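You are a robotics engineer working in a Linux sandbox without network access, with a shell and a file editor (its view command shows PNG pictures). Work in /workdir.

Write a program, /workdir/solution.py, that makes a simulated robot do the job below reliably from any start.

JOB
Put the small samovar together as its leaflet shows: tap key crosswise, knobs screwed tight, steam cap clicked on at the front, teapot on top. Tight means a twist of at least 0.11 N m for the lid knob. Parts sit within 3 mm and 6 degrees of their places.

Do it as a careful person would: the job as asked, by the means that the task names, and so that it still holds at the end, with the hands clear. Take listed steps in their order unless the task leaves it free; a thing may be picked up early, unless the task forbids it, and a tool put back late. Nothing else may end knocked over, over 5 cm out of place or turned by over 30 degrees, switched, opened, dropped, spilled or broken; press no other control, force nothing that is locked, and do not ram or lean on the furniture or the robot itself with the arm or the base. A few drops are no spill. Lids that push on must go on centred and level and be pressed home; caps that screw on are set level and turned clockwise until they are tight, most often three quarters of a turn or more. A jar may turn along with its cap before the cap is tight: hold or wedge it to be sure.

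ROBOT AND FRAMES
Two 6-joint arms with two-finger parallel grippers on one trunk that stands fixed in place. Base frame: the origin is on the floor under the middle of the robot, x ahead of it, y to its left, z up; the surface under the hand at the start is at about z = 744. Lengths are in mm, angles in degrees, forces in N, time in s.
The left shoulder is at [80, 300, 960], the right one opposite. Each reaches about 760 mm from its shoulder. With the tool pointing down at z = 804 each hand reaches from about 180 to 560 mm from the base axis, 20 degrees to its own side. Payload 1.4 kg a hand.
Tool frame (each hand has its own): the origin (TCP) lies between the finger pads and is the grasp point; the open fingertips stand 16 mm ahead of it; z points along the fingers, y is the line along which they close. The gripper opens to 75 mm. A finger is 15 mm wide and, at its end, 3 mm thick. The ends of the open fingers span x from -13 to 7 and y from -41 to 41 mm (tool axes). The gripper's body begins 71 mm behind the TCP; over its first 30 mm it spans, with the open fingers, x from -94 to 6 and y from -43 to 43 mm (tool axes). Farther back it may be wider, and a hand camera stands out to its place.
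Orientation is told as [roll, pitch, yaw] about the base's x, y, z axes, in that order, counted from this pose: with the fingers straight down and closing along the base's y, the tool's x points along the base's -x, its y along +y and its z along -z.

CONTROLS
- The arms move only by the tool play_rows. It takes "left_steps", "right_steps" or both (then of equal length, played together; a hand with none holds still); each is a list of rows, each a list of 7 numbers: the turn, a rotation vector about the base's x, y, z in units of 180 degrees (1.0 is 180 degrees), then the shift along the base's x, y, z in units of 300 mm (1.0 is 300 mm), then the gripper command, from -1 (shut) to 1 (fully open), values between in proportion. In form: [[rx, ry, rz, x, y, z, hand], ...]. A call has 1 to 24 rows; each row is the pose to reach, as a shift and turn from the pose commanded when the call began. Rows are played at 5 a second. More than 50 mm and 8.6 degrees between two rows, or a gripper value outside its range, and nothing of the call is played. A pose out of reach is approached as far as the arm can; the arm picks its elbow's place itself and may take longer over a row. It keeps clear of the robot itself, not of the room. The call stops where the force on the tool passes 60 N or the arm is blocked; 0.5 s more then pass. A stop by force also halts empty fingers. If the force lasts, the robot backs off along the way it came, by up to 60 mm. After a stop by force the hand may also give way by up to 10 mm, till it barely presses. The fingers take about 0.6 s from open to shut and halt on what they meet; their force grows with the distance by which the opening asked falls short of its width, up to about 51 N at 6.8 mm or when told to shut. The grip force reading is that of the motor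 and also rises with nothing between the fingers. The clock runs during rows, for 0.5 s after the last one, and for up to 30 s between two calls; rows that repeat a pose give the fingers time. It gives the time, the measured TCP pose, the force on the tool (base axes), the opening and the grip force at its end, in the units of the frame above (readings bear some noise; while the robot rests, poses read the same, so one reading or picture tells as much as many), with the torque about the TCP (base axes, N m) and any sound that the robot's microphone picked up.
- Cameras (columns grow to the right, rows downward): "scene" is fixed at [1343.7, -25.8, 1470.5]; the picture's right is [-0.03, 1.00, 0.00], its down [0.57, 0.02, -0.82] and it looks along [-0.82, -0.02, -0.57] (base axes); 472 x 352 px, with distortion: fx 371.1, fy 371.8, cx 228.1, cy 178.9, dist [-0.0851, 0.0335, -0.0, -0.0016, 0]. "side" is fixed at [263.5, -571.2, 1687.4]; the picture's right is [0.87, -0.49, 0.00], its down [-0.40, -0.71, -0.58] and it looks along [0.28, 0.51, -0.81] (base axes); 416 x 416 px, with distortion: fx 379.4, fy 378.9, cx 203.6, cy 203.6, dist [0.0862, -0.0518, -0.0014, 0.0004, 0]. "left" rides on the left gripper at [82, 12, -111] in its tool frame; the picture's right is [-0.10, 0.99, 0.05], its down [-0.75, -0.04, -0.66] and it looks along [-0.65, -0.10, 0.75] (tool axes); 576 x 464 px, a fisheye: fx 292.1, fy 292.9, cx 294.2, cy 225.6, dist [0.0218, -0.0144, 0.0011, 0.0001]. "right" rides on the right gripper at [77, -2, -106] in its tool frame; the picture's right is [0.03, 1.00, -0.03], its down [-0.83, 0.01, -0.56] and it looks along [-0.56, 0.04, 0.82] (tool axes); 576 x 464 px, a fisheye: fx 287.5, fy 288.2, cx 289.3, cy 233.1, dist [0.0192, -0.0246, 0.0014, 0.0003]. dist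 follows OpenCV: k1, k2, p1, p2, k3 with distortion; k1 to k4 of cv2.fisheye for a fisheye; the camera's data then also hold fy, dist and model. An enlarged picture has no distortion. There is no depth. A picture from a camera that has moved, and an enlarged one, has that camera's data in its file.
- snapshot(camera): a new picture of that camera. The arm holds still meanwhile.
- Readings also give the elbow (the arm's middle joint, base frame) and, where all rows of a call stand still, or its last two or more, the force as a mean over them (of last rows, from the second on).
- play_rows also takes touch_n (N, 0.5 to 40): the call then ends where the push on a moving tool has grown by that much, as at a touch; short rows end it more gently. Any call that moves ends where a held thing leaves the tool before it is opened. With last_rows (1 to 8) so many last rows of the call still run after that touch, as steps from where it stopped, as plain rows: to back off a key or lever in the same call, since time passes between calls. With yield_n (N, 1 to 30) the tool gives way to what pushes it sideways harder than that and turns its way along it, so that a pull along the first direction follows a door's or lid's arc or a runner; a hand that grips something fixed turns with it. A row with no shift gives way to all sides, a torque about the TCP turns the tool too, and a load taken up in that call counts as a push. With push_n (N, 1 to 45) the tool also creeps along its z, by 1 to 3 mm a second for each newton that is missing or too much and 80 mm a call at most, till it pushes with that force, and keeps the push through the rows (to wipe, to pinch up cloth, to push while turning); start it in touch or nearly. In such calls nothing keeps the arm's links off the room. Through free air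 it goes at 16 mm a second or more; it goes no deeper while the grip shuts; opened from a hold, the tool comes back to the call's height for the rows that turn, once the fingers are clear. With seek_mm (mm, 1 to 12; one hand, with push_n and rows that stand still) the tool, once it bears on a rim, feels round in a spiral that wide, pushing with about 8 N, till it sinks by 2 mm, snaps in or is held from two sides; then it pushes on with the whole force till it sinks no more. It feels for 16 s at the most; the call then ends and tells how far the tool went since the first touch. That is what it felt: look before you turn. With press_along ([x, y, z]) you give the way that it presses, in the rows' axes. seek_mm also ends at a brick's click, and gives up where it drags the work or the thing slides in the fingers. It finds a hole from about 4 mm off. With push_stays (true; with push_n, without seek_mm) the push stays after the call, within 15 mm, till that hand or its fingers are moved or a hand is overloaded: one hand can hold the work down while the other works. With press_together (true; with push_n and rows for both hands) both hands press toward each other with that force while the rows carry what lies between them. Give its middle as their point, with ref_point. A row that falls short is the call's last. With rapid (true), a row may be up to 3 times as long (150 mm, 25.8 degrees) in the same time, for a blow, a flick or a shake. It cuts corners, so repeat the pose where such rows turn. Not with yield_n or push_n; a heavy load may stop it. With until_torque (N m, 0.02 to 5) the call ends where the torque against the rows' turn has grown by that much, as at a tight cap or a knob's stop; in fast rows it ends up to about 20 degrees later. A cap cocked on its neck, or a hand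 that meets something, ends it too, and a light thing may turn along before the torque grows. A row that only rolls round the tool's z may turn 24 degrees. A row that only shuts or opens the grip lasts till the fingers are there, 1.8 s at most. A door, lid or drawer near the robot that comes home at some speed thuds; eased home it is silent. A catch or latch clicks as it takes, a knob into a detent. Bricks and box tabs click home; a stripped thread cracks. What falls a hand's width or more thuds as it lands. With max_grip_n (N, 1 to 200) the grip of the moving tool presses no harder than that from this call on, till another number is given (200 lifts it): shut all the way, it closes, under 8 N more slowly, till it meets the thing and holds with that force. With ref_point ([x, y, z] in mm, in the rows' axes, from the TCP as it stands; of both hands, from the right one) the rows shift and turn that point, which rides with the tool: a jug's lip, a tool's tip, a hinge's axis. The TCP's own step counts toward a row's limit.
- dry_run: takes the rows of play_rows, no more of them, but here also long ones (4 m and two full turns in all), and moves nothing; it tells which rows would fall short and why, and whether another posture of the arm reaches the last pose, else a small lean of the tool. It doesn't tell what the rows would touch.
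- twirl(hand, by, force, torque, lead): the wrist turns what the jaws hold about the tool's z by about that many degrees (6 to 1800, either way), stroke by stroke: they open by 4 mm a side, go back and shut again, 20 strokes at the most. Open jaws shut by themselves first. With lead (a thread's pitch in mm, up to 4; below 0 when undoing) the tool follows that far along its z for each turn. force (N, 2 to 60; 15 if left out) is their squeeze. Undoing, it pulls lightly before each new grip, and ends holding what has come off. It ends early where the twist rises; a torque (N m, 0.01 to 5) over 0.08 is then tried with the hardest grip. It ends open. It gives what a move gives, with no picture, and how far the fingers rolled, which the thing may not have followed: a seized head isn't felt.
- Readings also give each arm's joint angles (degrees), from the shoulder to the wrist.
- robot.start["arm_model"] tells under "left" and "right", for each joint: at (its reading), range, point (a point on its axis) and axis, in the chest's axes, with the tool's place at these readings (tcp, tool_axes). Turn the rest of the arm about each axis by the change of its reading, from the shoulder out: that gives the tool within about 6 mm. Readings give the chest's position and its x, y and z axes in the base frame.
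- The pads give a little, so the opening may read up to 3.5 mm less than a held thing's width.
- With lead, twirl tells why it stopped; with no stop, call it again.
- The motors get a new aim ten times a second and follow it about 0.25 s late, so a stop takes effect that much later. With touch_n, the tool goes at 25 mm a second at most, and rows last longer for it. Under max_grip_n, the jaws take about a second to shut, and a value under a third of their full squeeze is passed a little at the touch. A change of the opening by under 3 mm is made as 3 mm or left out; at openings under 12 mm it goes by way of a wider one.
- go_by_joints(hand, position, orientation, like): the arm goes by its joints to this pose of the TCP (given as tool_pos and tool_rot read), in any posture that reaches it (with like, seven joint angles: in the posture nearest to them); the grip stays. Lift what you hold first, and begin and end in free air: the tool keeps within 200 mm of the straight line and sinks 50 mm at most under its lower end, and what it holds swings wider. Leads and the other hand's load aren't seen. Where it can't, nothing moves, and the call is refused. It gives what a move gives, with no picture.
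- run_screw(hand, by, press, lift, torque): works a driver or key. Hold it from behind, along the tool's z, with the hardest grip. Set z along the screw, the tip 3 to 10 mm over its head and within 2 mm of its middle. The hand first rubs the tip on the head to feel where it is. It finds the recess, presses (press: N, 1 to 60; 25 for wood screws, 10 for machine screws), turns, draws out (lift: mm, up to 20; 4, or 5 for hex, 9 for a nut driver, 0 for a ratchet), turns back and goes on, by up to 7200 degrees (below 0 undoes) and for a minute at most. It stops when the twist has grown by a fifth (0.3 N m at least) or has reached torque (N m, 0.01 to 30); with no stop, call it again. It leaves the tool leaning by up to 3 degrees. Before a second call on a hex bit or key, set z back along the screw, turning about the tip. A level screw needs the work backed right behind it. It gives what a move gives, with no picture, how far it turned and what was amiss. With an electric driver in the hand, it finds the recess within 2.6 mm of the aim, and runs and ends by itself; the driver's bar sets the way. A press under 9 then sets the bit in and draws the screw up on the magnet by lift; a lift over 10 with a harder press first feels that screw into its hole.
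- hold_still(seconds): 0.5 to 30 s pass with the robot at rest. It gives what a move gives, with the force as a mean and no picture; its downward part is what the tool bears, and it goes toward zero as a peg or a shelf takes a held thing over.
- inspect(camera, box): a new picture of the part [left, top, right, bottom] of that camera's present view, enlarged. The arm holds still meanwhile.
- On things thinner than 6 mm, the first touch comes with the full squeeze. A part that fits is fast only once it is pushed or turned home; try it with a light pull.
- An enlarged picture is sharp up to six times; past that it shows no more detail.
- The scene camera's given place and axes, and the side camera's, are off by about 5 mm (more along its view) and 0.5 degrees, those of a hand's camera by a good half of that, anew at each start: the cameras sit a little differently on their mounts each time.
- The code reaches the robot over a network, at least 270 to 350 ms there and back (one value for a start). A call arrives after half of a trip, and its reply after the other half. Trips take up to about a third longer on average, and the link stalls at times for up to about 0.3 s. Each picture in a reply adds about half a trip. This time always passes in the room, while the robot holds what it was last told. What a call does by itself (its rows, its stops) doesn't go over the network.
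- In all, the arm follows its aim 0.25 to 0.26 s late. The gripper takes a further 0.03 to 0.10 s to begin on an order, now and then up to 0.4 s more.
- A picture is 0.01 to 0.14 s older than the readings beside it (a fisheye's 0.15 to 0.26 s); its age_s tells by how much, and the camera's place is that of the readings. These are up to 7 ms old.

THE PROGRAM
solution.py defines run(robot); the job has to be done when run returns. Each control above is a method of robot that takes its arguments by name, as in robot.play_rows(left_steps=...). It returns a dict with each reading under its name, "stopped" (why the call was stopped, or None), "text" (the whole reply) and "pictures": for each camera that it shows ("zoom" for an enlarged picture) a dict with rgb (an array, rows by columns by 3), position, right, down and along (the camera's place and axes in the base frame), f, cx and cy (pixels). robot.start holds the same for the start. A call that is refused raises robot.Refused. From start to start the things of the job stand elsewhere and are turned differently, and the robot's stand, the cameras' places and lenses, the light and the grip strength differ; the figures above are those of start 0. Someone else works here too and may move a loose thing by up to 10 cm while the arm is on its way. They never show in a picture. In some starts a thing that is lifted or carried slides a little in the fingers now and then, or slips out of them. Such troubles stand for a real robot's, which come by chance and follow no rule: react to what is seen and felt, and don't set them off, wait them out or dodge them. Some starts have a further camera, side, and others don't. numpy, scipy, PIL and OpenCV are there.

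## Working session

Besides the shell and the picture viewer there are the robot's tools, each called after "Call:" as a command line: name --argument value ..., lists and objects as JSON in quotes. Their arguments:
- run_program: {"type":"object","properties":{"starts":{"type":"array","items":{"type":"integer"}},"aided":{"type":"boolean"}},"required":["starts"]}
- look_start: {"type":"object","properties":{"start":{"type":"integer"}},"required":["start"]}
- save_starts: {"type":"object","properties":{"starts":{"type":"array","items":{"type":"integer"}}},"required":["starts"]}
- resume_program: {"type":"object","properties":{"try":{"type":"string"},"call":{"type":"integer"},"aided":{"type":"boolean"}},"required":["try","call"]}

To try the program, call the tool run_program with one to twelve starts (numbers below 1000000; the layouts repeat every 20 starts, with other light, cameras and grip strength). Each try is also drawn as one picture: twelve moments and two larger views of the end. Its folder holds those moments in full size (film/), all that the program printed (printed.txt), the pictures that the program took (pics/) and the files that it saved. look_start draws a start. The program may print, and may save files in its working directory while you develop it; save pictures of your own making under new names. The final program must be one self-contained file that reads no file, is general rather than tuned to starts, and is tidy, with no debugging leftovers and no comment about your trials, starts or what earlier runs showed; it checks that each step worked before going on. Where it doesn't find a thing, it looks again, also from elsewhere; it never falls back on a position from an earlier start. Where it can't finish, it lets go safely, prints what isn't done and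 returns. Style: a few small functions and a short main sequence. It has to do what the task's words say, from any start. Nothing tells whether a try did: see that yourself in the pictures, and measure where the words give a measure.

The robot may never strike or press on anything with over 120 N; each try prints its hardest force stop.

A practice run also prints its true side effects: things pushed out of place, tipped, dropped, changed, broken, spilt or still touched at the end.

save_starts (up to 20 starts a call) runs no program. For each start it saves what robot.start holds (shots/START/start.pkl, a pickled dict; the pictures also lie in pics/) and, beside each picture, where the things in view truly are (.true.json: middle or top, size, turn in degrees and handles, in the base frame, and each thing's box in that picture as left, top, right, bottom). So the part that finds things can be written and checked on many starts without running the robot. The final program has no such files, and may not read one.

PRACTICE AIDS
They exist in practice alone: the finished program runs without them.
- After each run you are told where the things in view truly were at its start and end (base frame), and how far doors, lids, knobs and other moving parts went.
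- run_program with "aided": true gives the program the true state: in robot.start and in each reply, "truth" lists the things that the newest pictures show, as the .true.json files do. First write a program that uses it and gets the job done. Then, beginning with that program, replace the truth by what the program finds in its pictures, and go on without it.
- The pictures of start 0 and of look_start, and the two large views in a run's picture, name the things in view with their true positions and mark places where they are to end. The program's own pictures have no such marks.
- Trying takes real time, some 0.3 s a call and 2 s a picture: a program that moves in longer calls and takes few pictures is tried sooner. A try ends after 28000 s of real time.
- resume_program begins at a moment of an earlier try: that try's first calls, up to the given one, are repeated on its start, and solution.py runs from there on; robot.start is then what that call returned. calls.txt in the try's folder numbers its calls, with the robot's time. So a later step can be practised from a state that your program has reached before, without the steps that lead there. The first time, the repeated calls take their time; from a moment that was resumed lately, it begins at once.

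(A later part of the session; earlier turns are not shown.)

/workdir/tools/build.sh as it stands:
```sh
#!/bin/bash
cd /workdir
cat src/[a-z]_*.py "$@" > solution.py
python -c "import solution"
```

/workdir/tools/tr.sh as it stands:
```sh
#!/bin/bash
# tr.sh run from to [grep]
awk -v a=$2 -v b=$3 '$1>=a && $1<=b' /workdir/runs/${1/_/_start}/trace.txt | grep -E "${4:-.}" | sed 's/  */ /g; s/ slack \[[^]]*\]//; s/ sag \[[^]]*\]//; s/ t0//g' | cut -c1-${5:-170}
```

Call:
run_program --starts '[22,33,29]' --aided true

```text
start 22: the program ran to its end; ended at 159 s after 61 calls; force stops 0; side effects: none; picture: runs/055_start22/film.png
truly, at the start (base frame, mm): small samovar middle [538.0, -183.0, 837.0], turned -94.0 degrees; tap key middle [432.0, 33.0, 776.0], turned -173.0 degrees; small samovar lid middle [601.0, 60.0, 762.0], turned 92.0 degrees; samovar crown middle [558.0, -480.0, 765.0], turned 6.0 degrees; spotted teapot middle [431.0, -441.0, 776.0], turned -127.0 degrees; spotted teapot lid middle [508.0, -549.0, 761.0], turned -64.0 degrees; lid knob middle [431.0, 145.0, 764.0], turned -124.0 degrees; lid knob middle [403.0, 108.0, 764.0], turned 156.0 degrees; steam cap middle [433.0, -336.0, 756.0], turned -106.0 degrees; teapot board middle [473.0, -452.0, 743.0], turned -129.0 degrees; samovar lid board middle [524.0, 75.0, 752.0], turned -99.0 degrees; orange t-shirt middle [470.0, -739.0, 769.0], its own corners (two of the hem, then the upper outer ends) [[464.0, -818.0, 739.0], [465.0, -746.0, 739.0], [574.0, -703.0, 739.0], [387.0, -783.0, 739.0]], the middle of its top edge [504.0, -659.0, 742.0], 21% lying open
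truly, at the end (base frame, mm): small samovar middle [537.0, -183.0, 837.0], turned -94.0 degrees; tap key middle [468.0, -178.0, 832.0], turned 86.0 degrees; small samovar lid middle [601.0, 60.0, 762.0], turned 92.0 degrees; samovar crown middle [558.0, -480.0, 765.0], turned 6.0 degrees; spotted teapot middle [431.0, -441.0, 776.0], turned -127.0 degrees; spotted teapot lid middle [508.0, -549.0, 761.0], turned -64.0 degrees; lid knob middle [431.0, 145.0, 764.0], turned -124.0 degrees; lid knob middle [403.0, 108.0, 764.0], turned 156.0 degrees; steam cap middle [433.0, -336.0, 756.0], turned -106.0 degrees; orange t-shirt middle [470.0, -739.0, 769.0], its own corners (two of the hem, then the upper outer ends) [[464.0, -818.0, 739.0], [465.0, -746.0, 739.0], [574.0, -703.0, 739.0], [387.0, -783.0, 739.0]], the middle of its top edge [504.0, -659.0, 742.0], 21% lying open; teapot board middle [473.0, -452.0, 743.0], turned -129.0 degrees
Not done: lid, lid knob 1, lid knob 2, steam cap, crown, teapot, teapot lid

start 33: the program ran to its end; ended at 163 s after 63 calls; force stops 0; side effects: none; picture: runs/055_start33/film.png
truly, at the start (base frame, mm): small samovar middle [402.0, 95.0, 843.0], turned -97.0 degrees; tap key middle [300.0, 275.0, 781.0], turned 84.0 degrees; small samovar lid middle [496.0, 378.0, 768.0], turned 166.0 degrees; samovar crown middle [496.0, -115.0, 771.0], turned 99.0 degrees; spotted teapot middle [427.0, -165.0, 782.0], turned 143.0 degrees; spotted teapot lid middle [525.0, -187.0, 767.0], turned -113.0 degrees; lid knob middle [288.0, 442.0, 764.0], turned -172.0 degrees; lid knob middle [294.0, 359.0, 764.0], turned -154.0 degrees; steam cap middle [343.0, -96.0, 762.0], turned 175.0 degrees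; teapot board middle [436.0, -153.0, 749.0], turned -82.0 degrees; orange t-shirt middle [522.0, -428.0, 775.0], its own corners (two of the hem, then the upper outer ends) [[535.0, -506.0, 745.0], [519.0, -435.0, 745.0], [615.0, -368.0, 744.0], [452.0, -491.0, 744.0]], the middle of its top edge [536.0, -342.0, 748.0], 21% lying open; samovar lid board middle [374.0, 373.0, 758.0], turned -79.0 degrees; samovar leaflet middle [755.0, -75.0, 876.0], turned -78.0 degrees
truly, at the end (base frame, mm): small samovar middle [402.0, 96.0, 843.0], turned -97.0 degrees; tap key middle [333.0, 105.0, 838.0], turned 83.0 degrees; small samovar lid middle [496.0, 378.0, 768.0], turned 166.0 degrees; samovar crown middle [496.0, -115.0, 771.0], turned 99.0 degrees; spotted teapot middle [427.0, -165.0, 782.0], turned 143.0 degrees; spotted teapot lid middle [525.0, -187.0, 767.0], turned -113.0 degrees; lid knob middle [288.0, 442.0, 764.0], turned 168.0 degrees; lid knob middle [295.0, 357.0, 763.0], turned -65.0 degrees; steam cap middle [343.0, -96.0, 762.0], turned 175.0 degrees; samovar lid board middle [374.0, 373.0, 758.0], turned -79.0 degrees
Not done: lid, lid knob 1, lid knob 2, steam cap, crown, teapot, teapot lid

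start 29: the program ran to its end; ended at 177 s after 68 calls; force stops 0; side effects: none; picture: runs/055_start29/film.png
truly, at the start (base frame, mm): small samovar middle [391.0, -86.0, 830.0], turned 90.0 degrees; tap key middle [325.0, 96.0, 768.0], turned 100.0 degrees; small samovar lid middle [503.0, 169.0, 755.0], turned 69.0 degrees; samovar crown middle [404.0, -325.0, 758.0], turned -111.0 degrees; spotted teapot middle [276.0, -352.0, 769.0], turned -111.0 degrees; spotted teapot lid middle [396.0, -402.0, 754.0], turned -123.0 degrees; lid knob middle [348.0, 232.0, 751.0], turned -57.0 degrees; lid knob middle [334.0, 192.0, 757.0], turned -90.0 degrees; steam cap middle [221.0, -250.0, 749.0], turned 23.0 degrees; teapot board middle [296.0, -349.0, 736.0], turned -103.0 degrees; samovar lid board middle [424.0, 161.0, 745.0], turned -103.0 degrees
truly, at the end (base frame, mm): small samovar middle [391.0, -85.0, 830.0], turned 90.0 degrees; tap key middle [461.0, -85.0, 825.0], turned 90.0 degrees; small samovar lid middle [503.0, 169.0, 755.0], turned 69.0 degrees; samovar crown middle [404.0, -325.0, 758.0], turned -111.0 degrees; spotted teapot middle [276.0, -352.0, 769.0], turned -111.0 degrees; spotted teapot lid middle [396.0, -402.0, 754.0], turned -123.0 degrees; lid knob middle [350.0, 233.0, 751.0], turned 31.0 degrees; lid knob middle [334.0, 192.0, 757.0], turned -90.0 degrees; steam cap middle [221.0, -250.0, 749.0], turned 23.0 degrees; orange t-shirt middle [300.0, -628.0, 762.0], its own corners (two of the hem, then the upper outer ends) [[287.0, -706.0, 732.0], [294.0, -634.0, 732.0], [407.0, -602.0, 731.0], [213.0, -664.0, 731.0]], the middle of its top edge [340.0, -551.0, 735.0], 21% lying open; teapot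 board middle [296.0, -349.0, 736.0], turned -103.0 degrees
Not done: lid, lid knob 1, lid knob 2, steam cap, crown, teapot, teapot lid
```

```bash
cd /workdir && for s in 22 33 29; do tools/tr.sh 055_$s 0 22 'sight|samovar|find' 110; done; tools/build.sh && python3 -c "import solution" && sed -n '/^def take_stock/,/^def overlook/p;/^def run/,$p' solution.py
```

```text
 9 sight 0.47 err[-2.1 -2.1 -3.3] yaw-2 tilt2/0
 9 samovar err[-2.1 -2.1 -3.3] yaw-2 tilt0/0 level 728.5
 14 find lid 0.53 err[-9.3 2.3 -8.9] yaw-3 tilt1/0
 15 find teapot 0.46 err[-13.0 -0.2 -8.1] yaw-0 tilt1/0
 15 find crown 0.55 err[-14.0 -1.3 -8.5] yaw0 tilt0/0
 16 find tap key 0.34 err[-9.5 24.8 -9.7] yaw-3 tilt0/0
 16 find teapot lid 0.73 err[-14.6 -1.1 -8.3] yaw0 tilt0/0
 16 find lid knob 1 0.46 err[-10.1 3.5 -8.5] yaw0 tilt0/0
 16 find lid knob 2 0.48 err[-10.1 3.8 -8.5] yaw0 tilt0/0
 16 find steam cap 0.63 err[-13.2 -0.1 -9.0] yaw0 tilt0/0
 19 see r samovar 0.45/447 off [-10.6 -6.9 -7.6] err[-2.2 -2.7 -3.3] yaw-0 tilt0/0
 21 see r samovar 0.45/435 off [-9.8 -4.6 -8.9] err[-2.2 -2.8 -3.4] yaw-0 tilt0/0
 9 sight 0.48 err[7.8 -4.5 12.2] yaw-2 tilt2/0
 9 samovar err[7.8 -4.5 12.2] yaw-2 tilt0/0 level 750.8
 14 find lid 0.51 err[1.8 -14.8 7.1] yaw-1 tilt1/0
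 15 find teapot 0.49 err[1.1 -10.4 8.1] yaw0 tilt0/0
 15 find crown 0.59 err[1.8 -10.6 7.7] yaw0 tilt0/0
 16 find tap key 0.37 err[-5.7 -9.6 7.6] yaw2 tilt0/0
 16 find teapot lid 0.81 err[1.5 -10.9 8.0] yaw0 tilt0/0
 16 find lid knob 1 0.43 err[-4.8 -11.1 7.0] yaw0 tilt91/90
 16 find lid knob 2 0.43 err[-5.3 -13.5 7.8] yaw0 tilt88/90
 16 find steam cap 0.59 err[2.5 -10.7 7.3] yaw0 tilt0/0
 19 see r samovar 0.57/419 off [5.2 -5.7 4.0] err[7.8 -4.5 12.2] yaw-2 tilt0/0
 21 see r samovar 0.54/454 off [6.9 -5.0 3.6] err[7.7 -4.8 12.2] yaw-1 tilt0/0
 10 sight 0.54 err[14.2 -7.8 25.2] yaw0 tilt3/0
 10 samovar err[14.2 -7.8 25.2] yaw0 tilt0/0 level 748.3
 15 find lid 0.48 err[-5.4 -5.4 17.5] yaw-2 tilt1/0
 17 find teapot 0.38 err[-2.6 -0.1 18.6] yaw-0 tilt0/0
 17 find crown 0.47 err[-3.7 -0.3 18.0] yaw0 tilt0/0
 18 find tap key 0.36 err[-15.4 -12.1 18.0] yaw-1 tilt0/0
 18 find teapot lid 0.70 err[-3.7 0.8 18.4] yaw0 tilt0/0
 18 find lid knob 1 0.49 err[-4.0 -5.7 17.8] yaw0 tilt90/90
 18 find lid knob 2 0.46 err[-4.0 -5.7 18.2] yaw0 tilt0/0
 18 find steam cap 0.62 err[-2.6 -0.3 17.7] yaw0 tilt0/0
 20 see l samovar 0.52/422 off [25.8 -6.4 14.2] err[14.2 -8.1 25.2] yaw-0 tilt0/0
 22 see l samovar 0.53/417 off [24.1 -8.8 16.9] err[14.2 -7.8 25.2] yaw0 tilt0/0
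def take_stock(bench):
    """Clears the view and finds everything. If the fixed cameras miss the samovar, the hands look over the table too."""
    for arm in bench.arms:
        make_way(arm)
    for k, arm in enumerate(bench.arms):
        with contextlib.suppress(Trouble):
            return survey(bench, bench.arms[:k])
        travel(bench, arm, aimed(-50 * arm.side, 45, [350, 200 * arm.side, 1060]))
    survey(bench, bench.arms)


def overlook(bench, arm, turn):
def run(robot):
    bench = Bench(robot)
    try:
        take_stock(bench)
        for thing in bench.parts:
            persist(bench, thing)
    except (Trouble, robot.Refused) as trouble:
        print(f"Giving up: {trouble}")
    finish(bench)
```

```bash
cd /workdir && rm -rf /tmp/src_056 && cp -r src /tmp/src_056 && grep -c 'development rig' solution.py; md5sum solution.py
```

```text
0
fb95e567ed2bb75c3939a32a775310c9  solution.py
```

Call:
run_program --starts '[124,125,126,127,128,129,130,131,132,133,134,135]'

```text
start 124: the program ran to its end; ended at 2557 s after 976 calls; force stops 1, the hardest at 64 N; side effects: none; picture: runs/056_start124/film.png
truly, at the start (base frame, mm): small samovar middle [412.0, -231.0, 832.0], turned -101.0 degrees; tap key middle [315.0, 17.0, 772.0], turned -110.0 degrees; small samovar lid middle [461.0, 8.0, 758.0], turned -74.0 degrees; samovar crown middle [395.0, -425.0, 761.0], turned -163.0 degrees; spotted teapot middle [237.0, -468.0, 772.0], turned -39.0 degrees; spotted teapot lid middle [337.0, -542.0, 757.0], turned -96.0 degrees; lid knob middle [341.0, 126.0, 753.0], turned -49.0 degrees; lid knob middle [308.0, 65.0, 753.0], turned 78.0 degrees; steam cap middle [193.0, -379.0, 751.0], turned -151.0 degrees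; teapot board middle [272.0, -463.0, 739.0], turned -108.0 degrees; samovar lid board middle [412.0, 47.0, 748.0], turned -106.0 degrees
truly, at the end (base frame, mm): small samovar middle [416.0, -235.0, 832.0], turned -92.0 degrees; tap key middle [347.0, -232.0, 828.0], turned -92.0 degrees; small samovar lid middle [447.0, -236.0, 894.0], turned -91.0 degrees; samovar crown middle [447.0, -236.0, 929.0], turned -126.0 degrees; spotted teapot middle [447.0, -237.0, 971.0], turned -91.0 degrees; spotted teapot lid middle [447.0, -237.0, 1009.0], turned -46.0 degrees; lid knob middle [446.0, -289.0, 910.0], turned 26.0 degrees; lid knob middle [448.0, -183.0, 910.0], turned 96.0 degrees; steam cap middle [399.0, -235.0, 902.0], turned -21.0 degrees; orange t-shirt middle [274.0, -757.0, 764.0], its own corners (two of the hem, then the upper outer ends) [[259.0, -835.0, 734.0], [269.0, -763.0, 734.0], [382.0, -735.0, 734.0], [186.0, -790.0, 734.0]], the middle of its top edge [318.0, -682.0, 738.0], 20% lying open; teapot board middle [273.0, -463.0, 739.0], turned -109.0 degrees
lid: it has slipped out of the fingers
lid knob 2: the right arm has stopped short: stopped in row 10 (right hand): the force on the tool passed its limit at 64 N (the readings are from after the stop); the commanded pose is now the measured one
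steam cap: it is not where it was
steam cap: it is not where it was
steam cap: it is not where it was
steam cap: it is not where it was
teapot: it has slipped out of the fingers
The samovar is put together.

start 125: the program ran to its end; ended at 2466 s after 949 calls; force stops 1, the hardest at 60 N; side effects: none; picture: runs/056_start125/film.png
truly, at the start (base frame, mm): small samovar middle [511.0, -179.0, 837.0], turned -110.0 degrees; tap key middle [424.0, 63.0, 775.0], turned 172.0 degrees; small samovar lid middle [613.0, 40.0, 762.0], turned 92.0 degrees; samovar crown middle [545.0, -407.0, 765.0], turned 28.0 degrees; spotted teapot middle [452.0, -474.0, 776.0], turned -153.0 degrees; spotted teapot lid middle [602.0, -491.0, 761.0], turned -68.0 degrees; lid knob middle [450.0, 208.0, 763.0], turned 65.0 degrees; lid knob middle [435.0, 174.0, 763.0], turned 28.0 degrees; steam cap middle [371.0, -385.0, 755.0], turned -57.0 degrees; teapot board middle [479.0, -432.0, 743.0], turned -91.0 degrees; samovar lid board middle [531.0, 103.0, 752.0], turned -116.0 degrees
truly, at the end (base frame, mm): small samovar middle [484.0, -137.0, 837.0], turned -109.0 degrees; tap key middle [418.0, -114.0, 832.0], turned 68.0 degrees; small samovar lid middle [515.0, -149.0, 898.0], turned -107.0 degrees; samovar crown middle [515.0, -148.0, 933.0], turned 63.0 degrees; spotted teapot middle [514.0, -150.0, 975.0], turned -107.0 degrees; spotted teapot lid middle [513.0, -151.0, 1013.0], turned -33.0 degrees; lid knob middle [530.0, -98.0, 914.0], turned 21.0 degrees; lid knob middle [499.0, -199.0, 914.0], turned -9.0 degrees; steam cap middle [469.0, -135.0, 906.0], turned -35.0 degrees; orange t-shirt middle [509.0, -732.0, 769.0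], its own corners (two of the hem, then the upper outer ends) [[505.0, -811.0, 738.0], [505.0, -738.0, 738.0], [613.0, -694.0, 738.0], [427.0, -777.0, 738.0]], the middle of its top edge [541.0, -651.0, 742.0], 21% lying open
steam cap: the right arm has stopped short: out of reach
steam cap: no clear way for the arm
steam cap: it has not clicked on
The samovar is put together.

start 126: the program ran to its end; ended at 2036 s after 758 calls; force stops 0; side effects: none; picture: runs/056_start126/film.png
truly, at the start (base frame, mm): small samovar middle [374.0, -15.0, 839.0], turned -76.0 degrees; tap key middle [267.0, 134.0, 768.0], turned -122.0 degrees; small samovar lid middle [431.0, 219.0, 764.0], turned -124.0 degrees; samovar crown middle [484.0, -321.0, 767.0], turned 33.0 degrees; spotted teapot middle [383.0, -265.0, 778.0], turned 28.0 degrees; spotted teapot lid middle [260.0, -286.0, 763.0], turned 178.0 degrees; lid knob middle [279.0, 307.0, 766.0], turned -146.0 degrees; lid knob middle [289.0, 241.0, 760.0], turned -81.0 degrees; steam cap middle [310.0, -227.0, 758.0], turned 56.0 degrees; teapot board middle [392.0, -264.0, 745.0], turned -89.0 degrees; orange t-shirt middle [465.0, -557.0, 771.0], its own corners (two of the hem, then the upper outer ends) [[474.0, -636.0, 741.0], [461.0, -564.0, 740.0], [560.0, -502.0, 740.0], [391.0, -616.0, 740.0]], the middle of its top edge [482.0, -472.0, 744.0], 21% lying open; samovar lid board middle [355.0, 246.0, 754.0], turned -94.0 degrees; samovar leaflet middle [707.0, -255.0, 872.0], turned -100.0 degrees
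truly, at the end (base frame, mm): small samovar middle [374.0, -13.0, 839.0], turned -78.0 degrees; tap key middle [306.0, -28.0, 834.0], turned -78.0 degrees; small samovar lid middle [405.0, -7.0, 900.0], turned -77.0 degrees; samovar crown middle [405.0, -6.0, 935.0], turned 77.0 degrees; spotted teapot middle [405.0, -8.0, 977.0], turned -77.0 degrees; spotted teapot lid middle [404.0, -7.0, 1015.0], turned -153.0 degrees; lid knob middle [417.0, -58.0, 916.0], turned -165.0 degrees; lid knob middle [393.0, 45.0, 916.0], turned 155.0 degrees; steam cap middle [358.0, -18.0, 908.0], turned 38.0 degrees; orange t-shirt middle [465.0, -557.0, 771.0], its own corners (two of the hem, then the upper outer ends) [[474.0, -636.0, 741.0], [461.0, -564.0, 740.0], [560.0, -502.0, 740.0], [391.0, -616.0, 740.0]], the middle of its top edge [482.0, -472.0, 744.0], 21% lying open
The samovar is put together.

start 127: the program ran to its end; ended at 2036 s after 771 calls; force stops 0; side effects: none; picture: runs/056_start127/film.png
truly, at the start (base frame, mm): small samovar middle [367.0, -39.0, 843.0], turned -79.0 degrees; tap key middle [324.0, 175.0, 781.0], turned 24.0 degrees; small samovar lid middle [478.0, 247.0, 768.0], turned -15.0 degrees; samovar crown middle [479.0, -227.0, 771.0], turned -111.0 degrees; spotted teapot middle [355.0, -268.0, 782.0], turned -103.0 degrees; spotted teapot lid middle [498.0, -299.0, 767.0], turned -90.0 degrees; lid knob middle [329.0, 312.0, 764.0], turned -44.0 degrees; lid knob middle [308.0, 262.0, 770.0], turned 151.0 degrees; steam cap middle [317.0, -190.0, 762.0], turned 83.0 degrees; teapot board middle [389.0, -263.0, 749.0], turned -89.0 degrees; samovar lid board middle [393.0, 258.0, 758.0], turned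 -89.0 degrees; orange t-shirt middle [453.0, -548.0, 775.0], its own corners (two of the hem, then the upper outer ends) [[460.0, -627.0, 745.0], [450.0, -556.0, 744.0], [551.0, -497.0, 744.0], [378.0, -605.0, 744.0]], the middle of its top edge [474.0, -464.0, 748.0], 21% lying open; samovar leaflet middle [728.0, -192.0, 876.0], turned -102.0 degrees
truly, at the end (base frame, mm): small samovar middle [368.0, -36.0, 843.0], turned -76.0 degrees; tap key middle [300.0, -53.0, 838.0], turned -75.0 degrees; small samovar lid middle [399.0, -29.0, 904.0], turned -74.0 degrees; samovar crown middle [398.0, -28.0, 939.0], turned -81.0 degrees; spotted teapot middle [398.0, -29.0, 981.0], turned -74.0 degrees; spotted teapot lid middle [396.0, -28.0, 1019.0], turned -49.0 degrees; lid knob middle [385.0, 22.0, 920.0], turned 157.0 degrees; lid knob middle [414.0, -80.0, 920.0], turned 136.0 degrees; steam cap middle [353.0, -42.0, 912.0], turned 77.0 degrees; orange t-shirt middle [453.0, -548.0, 775.0], its own corners (two of the hem, then the upper outer ends) [[460.0, -627.0, 745.0], [450.0, -556.0, 744.0], [551.0, -497.0, 744.0], [378.0, -605.0, 744.0]], the middle of its top edge [474.0, -464.0, 748.0], 21% lying open
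lid: it has slipped out of the fingers
The samovar is put together.

start 128: the program ran to its end; ended at 2134 s after 811 calls; force stops 0; side effects: none; picture: runs/056_start128/film.png
truly, at the start (base frame, mm): small samovar middle [459.0, -144.0, 830.0], turned -79.0 degrees; tap key middle [332.0, 96.0, 768.0], turned 34.0 degrees; small samovar lid middle [500.0, 194.0, 755.0], turned 166.0 degrees; samovar crown middle [500.0, -349.0, 758.0], turned -93.0 degrees; spotted teapot middle [376.0, -357.0, 769.0], turned 16.0 degrees; spotted teapot lid middle [496.0, -425.0, 754.0], turned 83.0 degrees; lid knob middle [364.0, 253.0, 757.0], turned 129.0 degrees; lid knob middle [358.0, 165.0, 751.0], turned 8.0 degrees; steam cap middle [328.0, -279.0, 749.0], turned -76.0 degrees; teapot board middle [379.0, -358.0, 736.0], turned -107.0 degrees; samovar lid board middle [439.0, 178.0, 745.0], turned -94.0 degrees
truly, at the end (base frame, mm): small samovar middle [459.0, -141.0, 830.0], turned -82.0 degrees; tap key middle [391.0, -152.0, 825.0], turned -80.0 degrees; small samovar lid middle [490.0, -137.0, 891.0], turned -82.0 degrees; samovar crown middle [490.0, -137.0, 926.0], turned -55.0 degrees; spotted teapot middle [489.0, -137.0, 968.0], turned -82.0 degrees; spotted teapot lid middle [488.0, -136.0, 1006.0], turned 121.0 degrees; lid knob middle [498.0, -189.0, 907.0], turned 104.0 degrees; lid knob middle [483.0, -84.0, 907.0], turned 129.0 degrees; steam cap middle [443.0, -144.0, 899.0], turned -68.0 degrees; orange t-shirt middle [410.0, -655.0, 762.0], its own corners (two of the hem, then the upper outer ends) [[405.0, -735.0, 732.0], [405.0, -662.0, 732.0], [513.0, -618.0, 731.0], [327.0, -701.0, 731.0]],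 the middle of its top edge [442.0, -575.0, 735.0], 21% lying open
The samovar is put together.

start 129: the program ran to its end; ended at 2140 s after 790 calls; force stops 0; side effects: none; picture: runs/056_start129/film.png
truly, at the start (base frame, mm): small samovar middle [391.0, -86.0, 830.0], turned 90.0 degrees; tap key middle [325.0, 96.0, 768.0], turned 100.0 degrees; small samovar lid middle [503.0, 169.0, 755.0], turned 69.0 degrees; samovar crown middle [404.0, -325.0, 758.0], turned -111.0 degrees; spotted teapot middle [276.0, -352.0, 769.0], turned -111.0 degrees; spotted teapot lid middle [396.0, -402.0, 754.0], turned -123.0 degrees; lid knob middle [348.0, 232.0, 751.0], turned -57.0 degrees; lid knob middle [334.0, 192.0, 757.0], turned -90.0 degrees; steam cap middle [221.0, -250.0, 749.0], turned 23.0 degrees; teapot board middle [296.0, -349.0, 736.0], turned -103.0 degrees; samovar lid board middle [424.0, 161.0, 745.0], turned -103.0 degrees; samovar leaflet middle [689.0, -312.0, 863.0], turned -96.0 degrees
truly, at the end (base frame, mm): small samovar middle [395.0, -87.0, 830.0], turned 91.0 degrees; tap key middle [464.0, -86.0, 825.0], turned 90.0 degrees; small samovar lid middle [362.0, -88.0, 891.0], turned 91.0 degrees; samovar crown middle [362.0, -89.0, 926.0], turned -72.0 degrees; spotted teapot middle [362.0, -87.0, 968.0], turned 91.0 degrees; spotted teapot lid middle [362.0, -87.0, 1006.0], turned -74.0 degrees; lid knob middle [362.0, -141.0, 907.0], turned 169.0 degrees; lid knob middle [361.0, -35.0, 907.0], turned -92.0 degrees; steam cap middle [410.0, -87.0, 899.0], turned -57.0 degrees; orange t-shirt middle [300.0, -628.0, 762.0], its own corners (two of the hem, then the upper outer ends) [[287.0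, -706.0, 732.0], [294.0, -634.0, 732.0], [407.0, -602.0, 731.0], [213.0, -664.0, 731.0]], the middle of its top edge [340.0, -551.0, 735.0], 21% lying open; teapot board middle [296.0, -349.0, 736.0], turned -103.0 degrees
The samovar is put together.

start 130: the program ran to its end; ended at 2526 s after 909 calls; force stops 0; side effects: none; picture: runs/056_start130/film.png
truly, at the start (base frame, mm): small samovar middle [492.0, 29.0, 837.0], turned -108.0 degrees; tap key middle [383.0, 254.0, 776.0], turned 68.0 degrees; small samovar lid middle [579.0, 259.0, 763.0], turned 62.0 degrees; samovar crown middle [498.0, -242.0, 766.0], turned 140.0 degrees; spotted teapot middle [408.0, -214.0, 777.0], turned 96.0 degrees; spotted teapot lid middle [361.0, -340.0, 762.0], turned 100.0 degrees; lid knob middle [362.0, 374.0, 758.0], turned 34.0 degrees; lid knob middle [366.0, 298.0, 758.0], turned 9.0 degrees; steam cap middle [314.0, -214.0, 756.0], turned -171.0 degrees; samovar lid board middle [478.0, 287.0, 753.0], turned -90.0 degrees; teapot board middle [429.0, -254.0, 744.0], turned -80.0 degrees
truly, at the end (base frame, mm): small samovar middle [513.0, 63.0, 837.0], turned -104.0 degrees; tap key middle [445.0, 80.0, 833.0], turned 76.0 degrees; small samovar lid middle [544.0, 55.0, 899.0], turned -104.0 degrees; samovar crown middle [545.0, 56.0, 934.0], turned 121.0 degrees; spotted teapot middle [544.0, 56.0, 976.0], turned -104.0 degrees; spotted teapot lid middle [542.0, 56.0, 1014.0], turned 98.0 degrees; lid knob middle [531.0, 3.0, 915.0], turned -102.0 degrees; lid knob middle [557.0, 106.0, 915.0], turned 108.0 degrees; steam cap middle [498.0, 66.0, 907.0], turned -137.0 degrees; orange t-shirt middle [507.0, -504.0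, 770.0], its own corners (two of the hem, then the upper outer ends) [[509.0, -584.0, 739.0], [503.0, -511.0, 739.0], [606.0, -458.0, 739.0], [428.0, -557.0, 739.0]], the middle of its top edge [531.0, -421.0, 743.0], 21% lying open
tap key: the samovar is not where it was
lid knob 2: no grasp of the lid is in reach
The samovar is put together.

start 131: the program ran to its end; ended at 1819 s after 683 calls; force stops 0; side effects: none; picture: runs/056_start131/film.png
truly, at the start (base frame, mm): small samovar middle [499.0, -144.0, 843.0], turned -106.0 degrees; tap key middle [377.0, 41.0, 781.0], turned 44.0 degrees; small samovar lid middle [544.0, 117.0, 768.0], turned -157.0 degrees; samovar crown middle [494.0, -345.0, 771.0], turned -59.0 degrees; spotted teapot middle [410.0, -407.0, 782.0], turned -92.0 degrees; spotted teapot lid middle [539.0, -448.0, 767.0], turned 148.0 degrees; lid knob middle [370.0, 199.0, 770.0], turned 131.0 degrees; lid knob middle [386.0, 136.0, 770.0], turned 93.0 degrees; steam cap middle [355.0, -326.0, 762.0], turned 34.0 degrees; teapot board middle [435.0, -395.0, 749.0], turned -86.0 degrees; samovar lid board middle [462.0, 102.0, 758.0], turned -103.0 degrees; orange t-shirt middle [516.0, -670.0, 775.0], its own corners (two of the hem, then the upper outer ends) [[520.0, -749.0, 745.0], [512.0, -677.0, 745.0], [616.0, -622.0, 744.0], [439.0, -724.0, 744.0]], the middle of its top edge [540.0, -587.0, 748.0], 21% lying open
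truly, at the end (base frame, mm): small samovar middle [500.0, -143.0, 843.0], turned -106.0 degrees; tap key middle [433.0, -123.0, 838.0], turned 74.0 degrees; small samovar lid middle [532.0, -152.0, 904.0], turned -106.0 degrees; samovar crown middle [531.0, -153.0, 939.0], turned -31.0 degrees; spotted teapot middle [530.0, -154.0, 981.0], turned -106.0 degrees; spotted teapot lid middle [529.0, -153.0, 1019.0], turned -175.0 degrees; lid knob middle [517.0, -203.0, 920.0], turned 94.0 degrees; lid knob middle [546.0, -101.0, 920.0], turned 77.0 degrees; steam cap middle [486.0, -139.0, 912.0], turned 37.0 degrees; orange t-shirt middle [516.0, -670.0, 775.0], its own corners (two of the hem, then the upper outer ends) [[520.0, -749.0, 745.0], [512.0, -677.0, 745.0], [616.0, -622.0, 744.0], [439.0, -724.0, 744.0]], the middle of its top edge [540.0, -587.0, 748.0], 21% lying open; teapot board middle [435.0, -395.0, 749.0], turned -86.0 degrees
teapot: it has slipped out of the fingers
The samovar is put together.

start 132: the program ran to its end; ended at 2224 s after 837 calls; force stops 0; side effects: none; picture: runs/056_start132/film.png
truly, at the start (base frame, mm): small samovar middle [466.0, -224.0, 839.0], turned -90.0 degrees; tap key middle [402.0, -57.0, 778.0], turned 59.0 degrees; small samovar lid middle [615.0, -53.0, 765.0], turned -166.0 degrees; samovar crown middle [558.0, -496.0, 768.0], turned 74.0 degrees; spotted teapot middle [419.0, -495.0, 779.0], turned -122.0 degrees; spotted teapot lid middle [487.0, -427.0, 764.0], turned 154.0 degrees; lid knob middle [428.0, 78.0, 760.0], turned 80.0 degrees; lid knob middle [454.0, 11.0, 766.0], turned -121.0 degrees; steam cap middle [387.0, -374.0, 758.0], turned 58.0 degrees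; teapot board middle [435.0, -479.0, 746.0], turned -129.0 degrees; orange t-shirt middle [404.0, -753.0, 772.0], its own corners (two of the hem, then the upper outer ends) [[392.0, -832.0, 741.0], [399.0, -760.0, 741.0], [511.0, -727.0, 741.0], [317.0, -790.0, 741.0]], the middle of its top edge [444.0, -677.0, 745.0], 21% lying open
truly, at the end (base frame, mm): small samovar middle [466.0, -224.0, 839.0], turned -88.0 degrees; tap key middle [397.0, -226.0, 835.0], turned 92.0 degrees; small samovar lid middle [498.0, -223.0, 901.0], turned -87.0 degrees; samovar crown middle [500.0, -223.0, 936.0], turned 119.0 degrees; spotted teapot middle [497.0, -224.0, 978.0], turned -87.0 degrees; spotted teapot lid middle [498.0, -224.0, 1016.0], turned 179.0 degrees; lid knob middle [501.0, -276.0, 917.0], turned -113.0 degrees; lid knob middle [496.0, -170.0, 917.0], turned -148.0 degrees; steam cap middle [450.0, -225.0, 909.0], turned 70.0 degrees; orange t-shirt middle [404.0, -753.0, 772.0], its own corners (two of the hem, then the upper outer ends) [[392.0, -832.0, 741.0], [399.0, -760.0, 741.0], [511.0, -727.0, 741.0], [317.0, -790.0, 741.0]], the middle of its top edge [444.0, -677.0, 745.0], 21% lying open; teapot board middle [435.0, -479.0, 746.0], turned -129.0 degrees
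lid knob 2: no clear way for the arm
The samovar is put together.

start 133: the program ran to its end; ended at 1728 s after 644 calls; force stops 0; side effects: none; picture: runs/056_start133/film.png
truly, at the start (base frame, mm): small samovar middle [402.0, 95.0, 843.0], turned -97.0 degrees; tap key middle [300.0, 275.0, 781.0], turned 84.0 degrees; small samovar lid middle [496.0, 378.0, 768.0], turned 166.0 degrees; samovar crown middle [496.0, -115.0, 771.0], turned 99.0 degrees; spotted teapot middle [427.0, -165.0, 782.0], turned 143.0 degrees; spotted teapot lid middle [525.0, -187.0, 767.0], turned -113.0 degrees; lid knob middle [288.0, 442.0, 764.0], turned -170.0 degrees; lid knob middle [294.0, 359.0, 764.0], turned -154.0 degrees; steam cap middle [343.0, -96.0, 762.0], turned 175.0 degrees; teapot board middle [436.0, -153.0, 749.0], turned -82.0 degrees; orange t-shirt middle [522.0, -428.0, 775.0], its own corners (two of the hem, then the upper outer ends) [[535.0, -506.0, 745.0], [519.0, -435.0, 745.0], [615.0, -368.0, 744.0], [452.0, -491.0, 744.0]], the middle of its top edge [536.0, -342.0, 748.0], 21% lying open; samovar lid board middle [374.0, 373.0, 758.0], turned -79.0 degrees; samovar leaflet middle [755.0, -75.0, 876.0], turned -78.0 degrees
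truly, at the end (base frame, mm): small samovar middle [402.0, 95.0, 843.0], turned -97.0 degrees; tap key middle [333.0, 104.0, 838.0], turned 83.0 degrees; small samovar lid middle [434.0, 91.0, 904.0], turned -98.0 degrees; samovar crown middle [434.0, 92.0, 939.0], turned 90.0 degrees; spotted teapot middle [433.0, 90.0, 981.0], turned -97.0 degrees; spotted teapot lid middle [434.0, 90.0, 1019.0], turned -77.0 degrees; lid knob middle [427.0, 38.0, 920.0], turned -146.0 degrees; lid knob middle [441.0, 143.0, 920.0], turned 169.0 degrees; steam cap middle [387.0, 97.0, 912.0], turned -133.0 degrees; samovar lid board middle [374.0, 373.0, 758.0], turned -79.0 degrees
The samovar is put together.

start 134: the program ran to its end; ended at 1966 s after 746 calls; force stops 0; side effects: none; picture: runs/056_start134/film.png
truly, at the start (base frame, mm): small samovar middle [388.0, -85.0, 835.0], turned -98.0 degrees; tap key middle [297.0, 127.0, 774.0], turned 140.0 degrees; small samovar lid middle [453.0, 208.0, 761.0], turned -144.0 degrees; samovar crown middle [494.0, -296.0, 764.0], turned 6.0 degrees; spotted teapot middle [377.0, -339.0, 775.0], turned 174.0 degrees; spotted teapot lid middle [490.0, -439.0, 760.0], turned -6.0 degrees; lid knob middle [287.0, 247.0, 762.0], turned -36.0 degrees; lid knob middle [295.0, 173.0, 762.0], turned -72.0 degrees; steam cap middle [279.0, -309.0, 754.0], turned 153.0 degrees; samovar lid board middle [376.0, 189.0, 751.0], turned -85.0 degrees; teapot board middle [373.0, -370.0, 742.0], turned -85.0 degrees; orange t-shirt middle [439.0, -641.0, 767.0], its own corners (two of the hem, then the upper outer ends) [[443.0, -720.0, 737.0], [435.0, -647.0, 737.0], [539.0, -593.0, 737.0], [362.0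, -694.0, 737.0]], the middle of its top edge [463.0, -557.0, 741.0], 21% lying open
truly, at the end (base frame, mm): small samovar middle [389.0, -84.0, 835.0], turned -98.0 degrees; tap key middle [320.0, -75.0, 830.0], turned 80.0 degrees; small samovar lid middle [422.0, -89.0, 897.0], turned -98.0 degrees; samovar crown middle [423.0, -88.0, 932.0], turned 39.0 degrees; spotted teapot middle [422.0, -89.0, 974.0], turned -97.0 degrees; spotted teapot lid middle [423.0, -89.0, 1012.0], turned 44.0 degrees; lid knob middle [429.0, -36.0, 912.0], turned -65.0 degrees; lid knob middle [415.0, -141.0, 912.0], turned -105.0 degrees; steam cap middle [374.0, -83.0, 904.0], turned -161.0 degrees; orange t-shirt middle [439.0, -641.0, 767.0], its own corners (two of the hem, then the upper outer ends) [[443.0, -720.0, 737.0], [435.0, -647.0, 737.0], [539.0, -593.0, 737.0], [362.0, -694.0, 737.0]], the middle of its top edge [463.0, -557.0, 741.0], 21% lying open; teapot board middle [373.0, -370.0, 742.0], turned -85.0 degrees
The samovar is put together.

start 135: the program ran to its end; ended at 2084 s after 772 calls; force stops 0; side effects: none; picture: runs/056_start135/film.png
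truly, at the start (base frame, mm): small samovar middle [435.0, 30.0, 848.0], turned -85.0 degrees; tap key middle [275.0, 298.0, 786.0], turned -109.0 degrees; small samovar lid middle [456.0, 344.0, 773.0], turned 109.0 degrees; samovar crown middle [498.0, -205.0, 776.0], turned -52.0 degrees; spotted teapot middle [387.0, -202.0, 787.0], turned -25.0 degrees; spotted teapot lid middle [304.0, -236.0, 772.0], turned 170.0 degrees; lid knob middle [274.0, 416.0, 775.0], turned -151.0 degrees; lid knob middle [283.0, 361.0, 775.0], turned -25.0 degrees; steam cap middle [303.0, -167.0, 767.0], turned 26.0 degrees; samovar lid board middle [380.0, 330.0, 763.0], turned -92.0 degrees; teapot board middle [412.0, -201.0, 754.0], turned -92.0 degrees; orange t-shirt middle [485.0, -494.0, 780.0], its own corners (two of the hem, then the upper outer ends) [[495.0, -572.0, 750.0], [482.0, -501.0, 750.0], [581.0, -438.0, 749.0], [412.0, -553.0, 749.0]], the middle of its top edge [503.0, -409.0, 753.0], 21% lying open; samovar leaflet middle [730.0, -116.0, 881.0], turned -74.0 degrees
truly, at the end (base frame, mm): small samovar middle [434.0, 31.0, 848.0], turned -84.0 degrees; tap key middle [365.0, 23.0, 843.0], turned -88.0 degrees; small samovar lid middle [466.0, 33.0, 909.0], turned -85.0 degrees; samovar crown middle [466.0, 33.0, 944.0], turned -46.0 degrees; spotted teapot middle [466.0, 31.0, 986.0], turned -85.0 degrees; spotted teapot lid middle [466.0, 31.0, 1024.0], turned -153.0 degrees; lid knob middle [470.0, -20.0, 925.0], turned 95.0 degrees; lid knob middle [461.0, 86.0, 925.0], turned -115.0 degrees; steam cap middle [418.0, 29.0, 917.0], turned 33.0 degrees; orange t-shirt middle [485.0, -494.0, 780.0], its own corners (two of the hem, then the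 upper outer ends) [[495.0, -572.0, 750.0], [482.0, -501.0, 750.0], [581.0, -438.0, 749.0], [412.0, -553.0, 749.0]], the middle of its top edge [503.0, -409.0, 753.0], 21% lying open
The samovar is put together.
```

```bash
cd /workdir && md5sum solution.py && wc -l solution.py && ls runs | tail -15 && ls runs/056_start124 && ls tools src dev
```

```text
fb95e567ed2bb75c3939a32a775310c9  solution.py
2084 solution.py
055_start22
055_start29
055_start33
056_start124
056_start125
056_start126
056_start127
056_start128
056_start129
056_start130
056_start131
056_start132
056_start133
056_start134
056_start135
calls.txt
film
film.png
pics
printed.txt
solution.py
dev:
__pycache__
b_dev_old.py
bias2.py
bundle.py
cal2.py
cal3.py
calib.py
core.py
cp.py
cpb.py
ed.py
geo.py
lib.py
mkcp.py
models.py
params.json
params_029.json
params_030.json
proxy.py
r1.py
r2.py
r3.py
r4.py
r5.py
r6.py
r7.py
r8.py
replay.py
rig.py
t_board.py
t_dark.py
t_find.py
t_hold.py
t_key.py
t_key1.py
t_lying.py
t_plan.py
t_pot.py
t_rail.py
t_slack.py
t_stiff.py
t_surv.py
t_survey.py
t_tmp.py
t_trunk.py
truth.py
vis.py

src:
a_geometry.py
b_models.py
c_vision.py
d_arm.py
e_world.py
f_plan.py
g_sight.py
h_steps.py

tools:
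bias.py
blocked.py
build.sh
centring.py
fits.py
knobs.py
lags.py
matches.py
mon.sh
mont.py
moved.py
offs.py
pp.py
presses.py
ramp.py
raw.py
slides.py
steps.py
sync.py
texts.py
tight.py
tight2.py
tr.sh
track.py
wound.py
```

```bash
cd /workdir && for s in 124 125 126 127 128 129 130 131 132 133 134 135; do echo "== $s"; cat runs/056_start$s/printed.txt | head -30; done
```

```text
== 124
lid: it has slipped out of the fingers
lid knob 2: the right arm has stopped short: stopped in row 10 (right hand): the force on the tool passed its limit at 64 N (the readings are from after the stop); the commanded pose is now the measured one
steam cap: it is not where it was
steam cap: it is not where it was
steam cap: it is not where it was
steam cap: it is not where it was
teapot: it has slipped out of the fingers
The samovar is put together.
== 125
steam cap: the right arm has stopped short: out of reach
steam cap: no clear way for the arm
steam cap: it has not clicked on
The samovar is put together.
== 126
The samovar is put together.
== 127
lid: it has slipped out of the fingers
The samovar is put together.
== 128
The samovar is put together.
== 129
The samovar is put together.
== 130
tap key: the samovar is not where it was
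lid knob 2: no grasp of the lid is in reach
The samovar is put together.
== 131
teapot: it has slipped out of the fingers
The samovar is put together.
== 132
lid knob 2: no clear way for the arm
The samovar is put together.
== 133
The samovar is put together.
== 134
The samovar is put together.
== 135
The samovar is put together.
```

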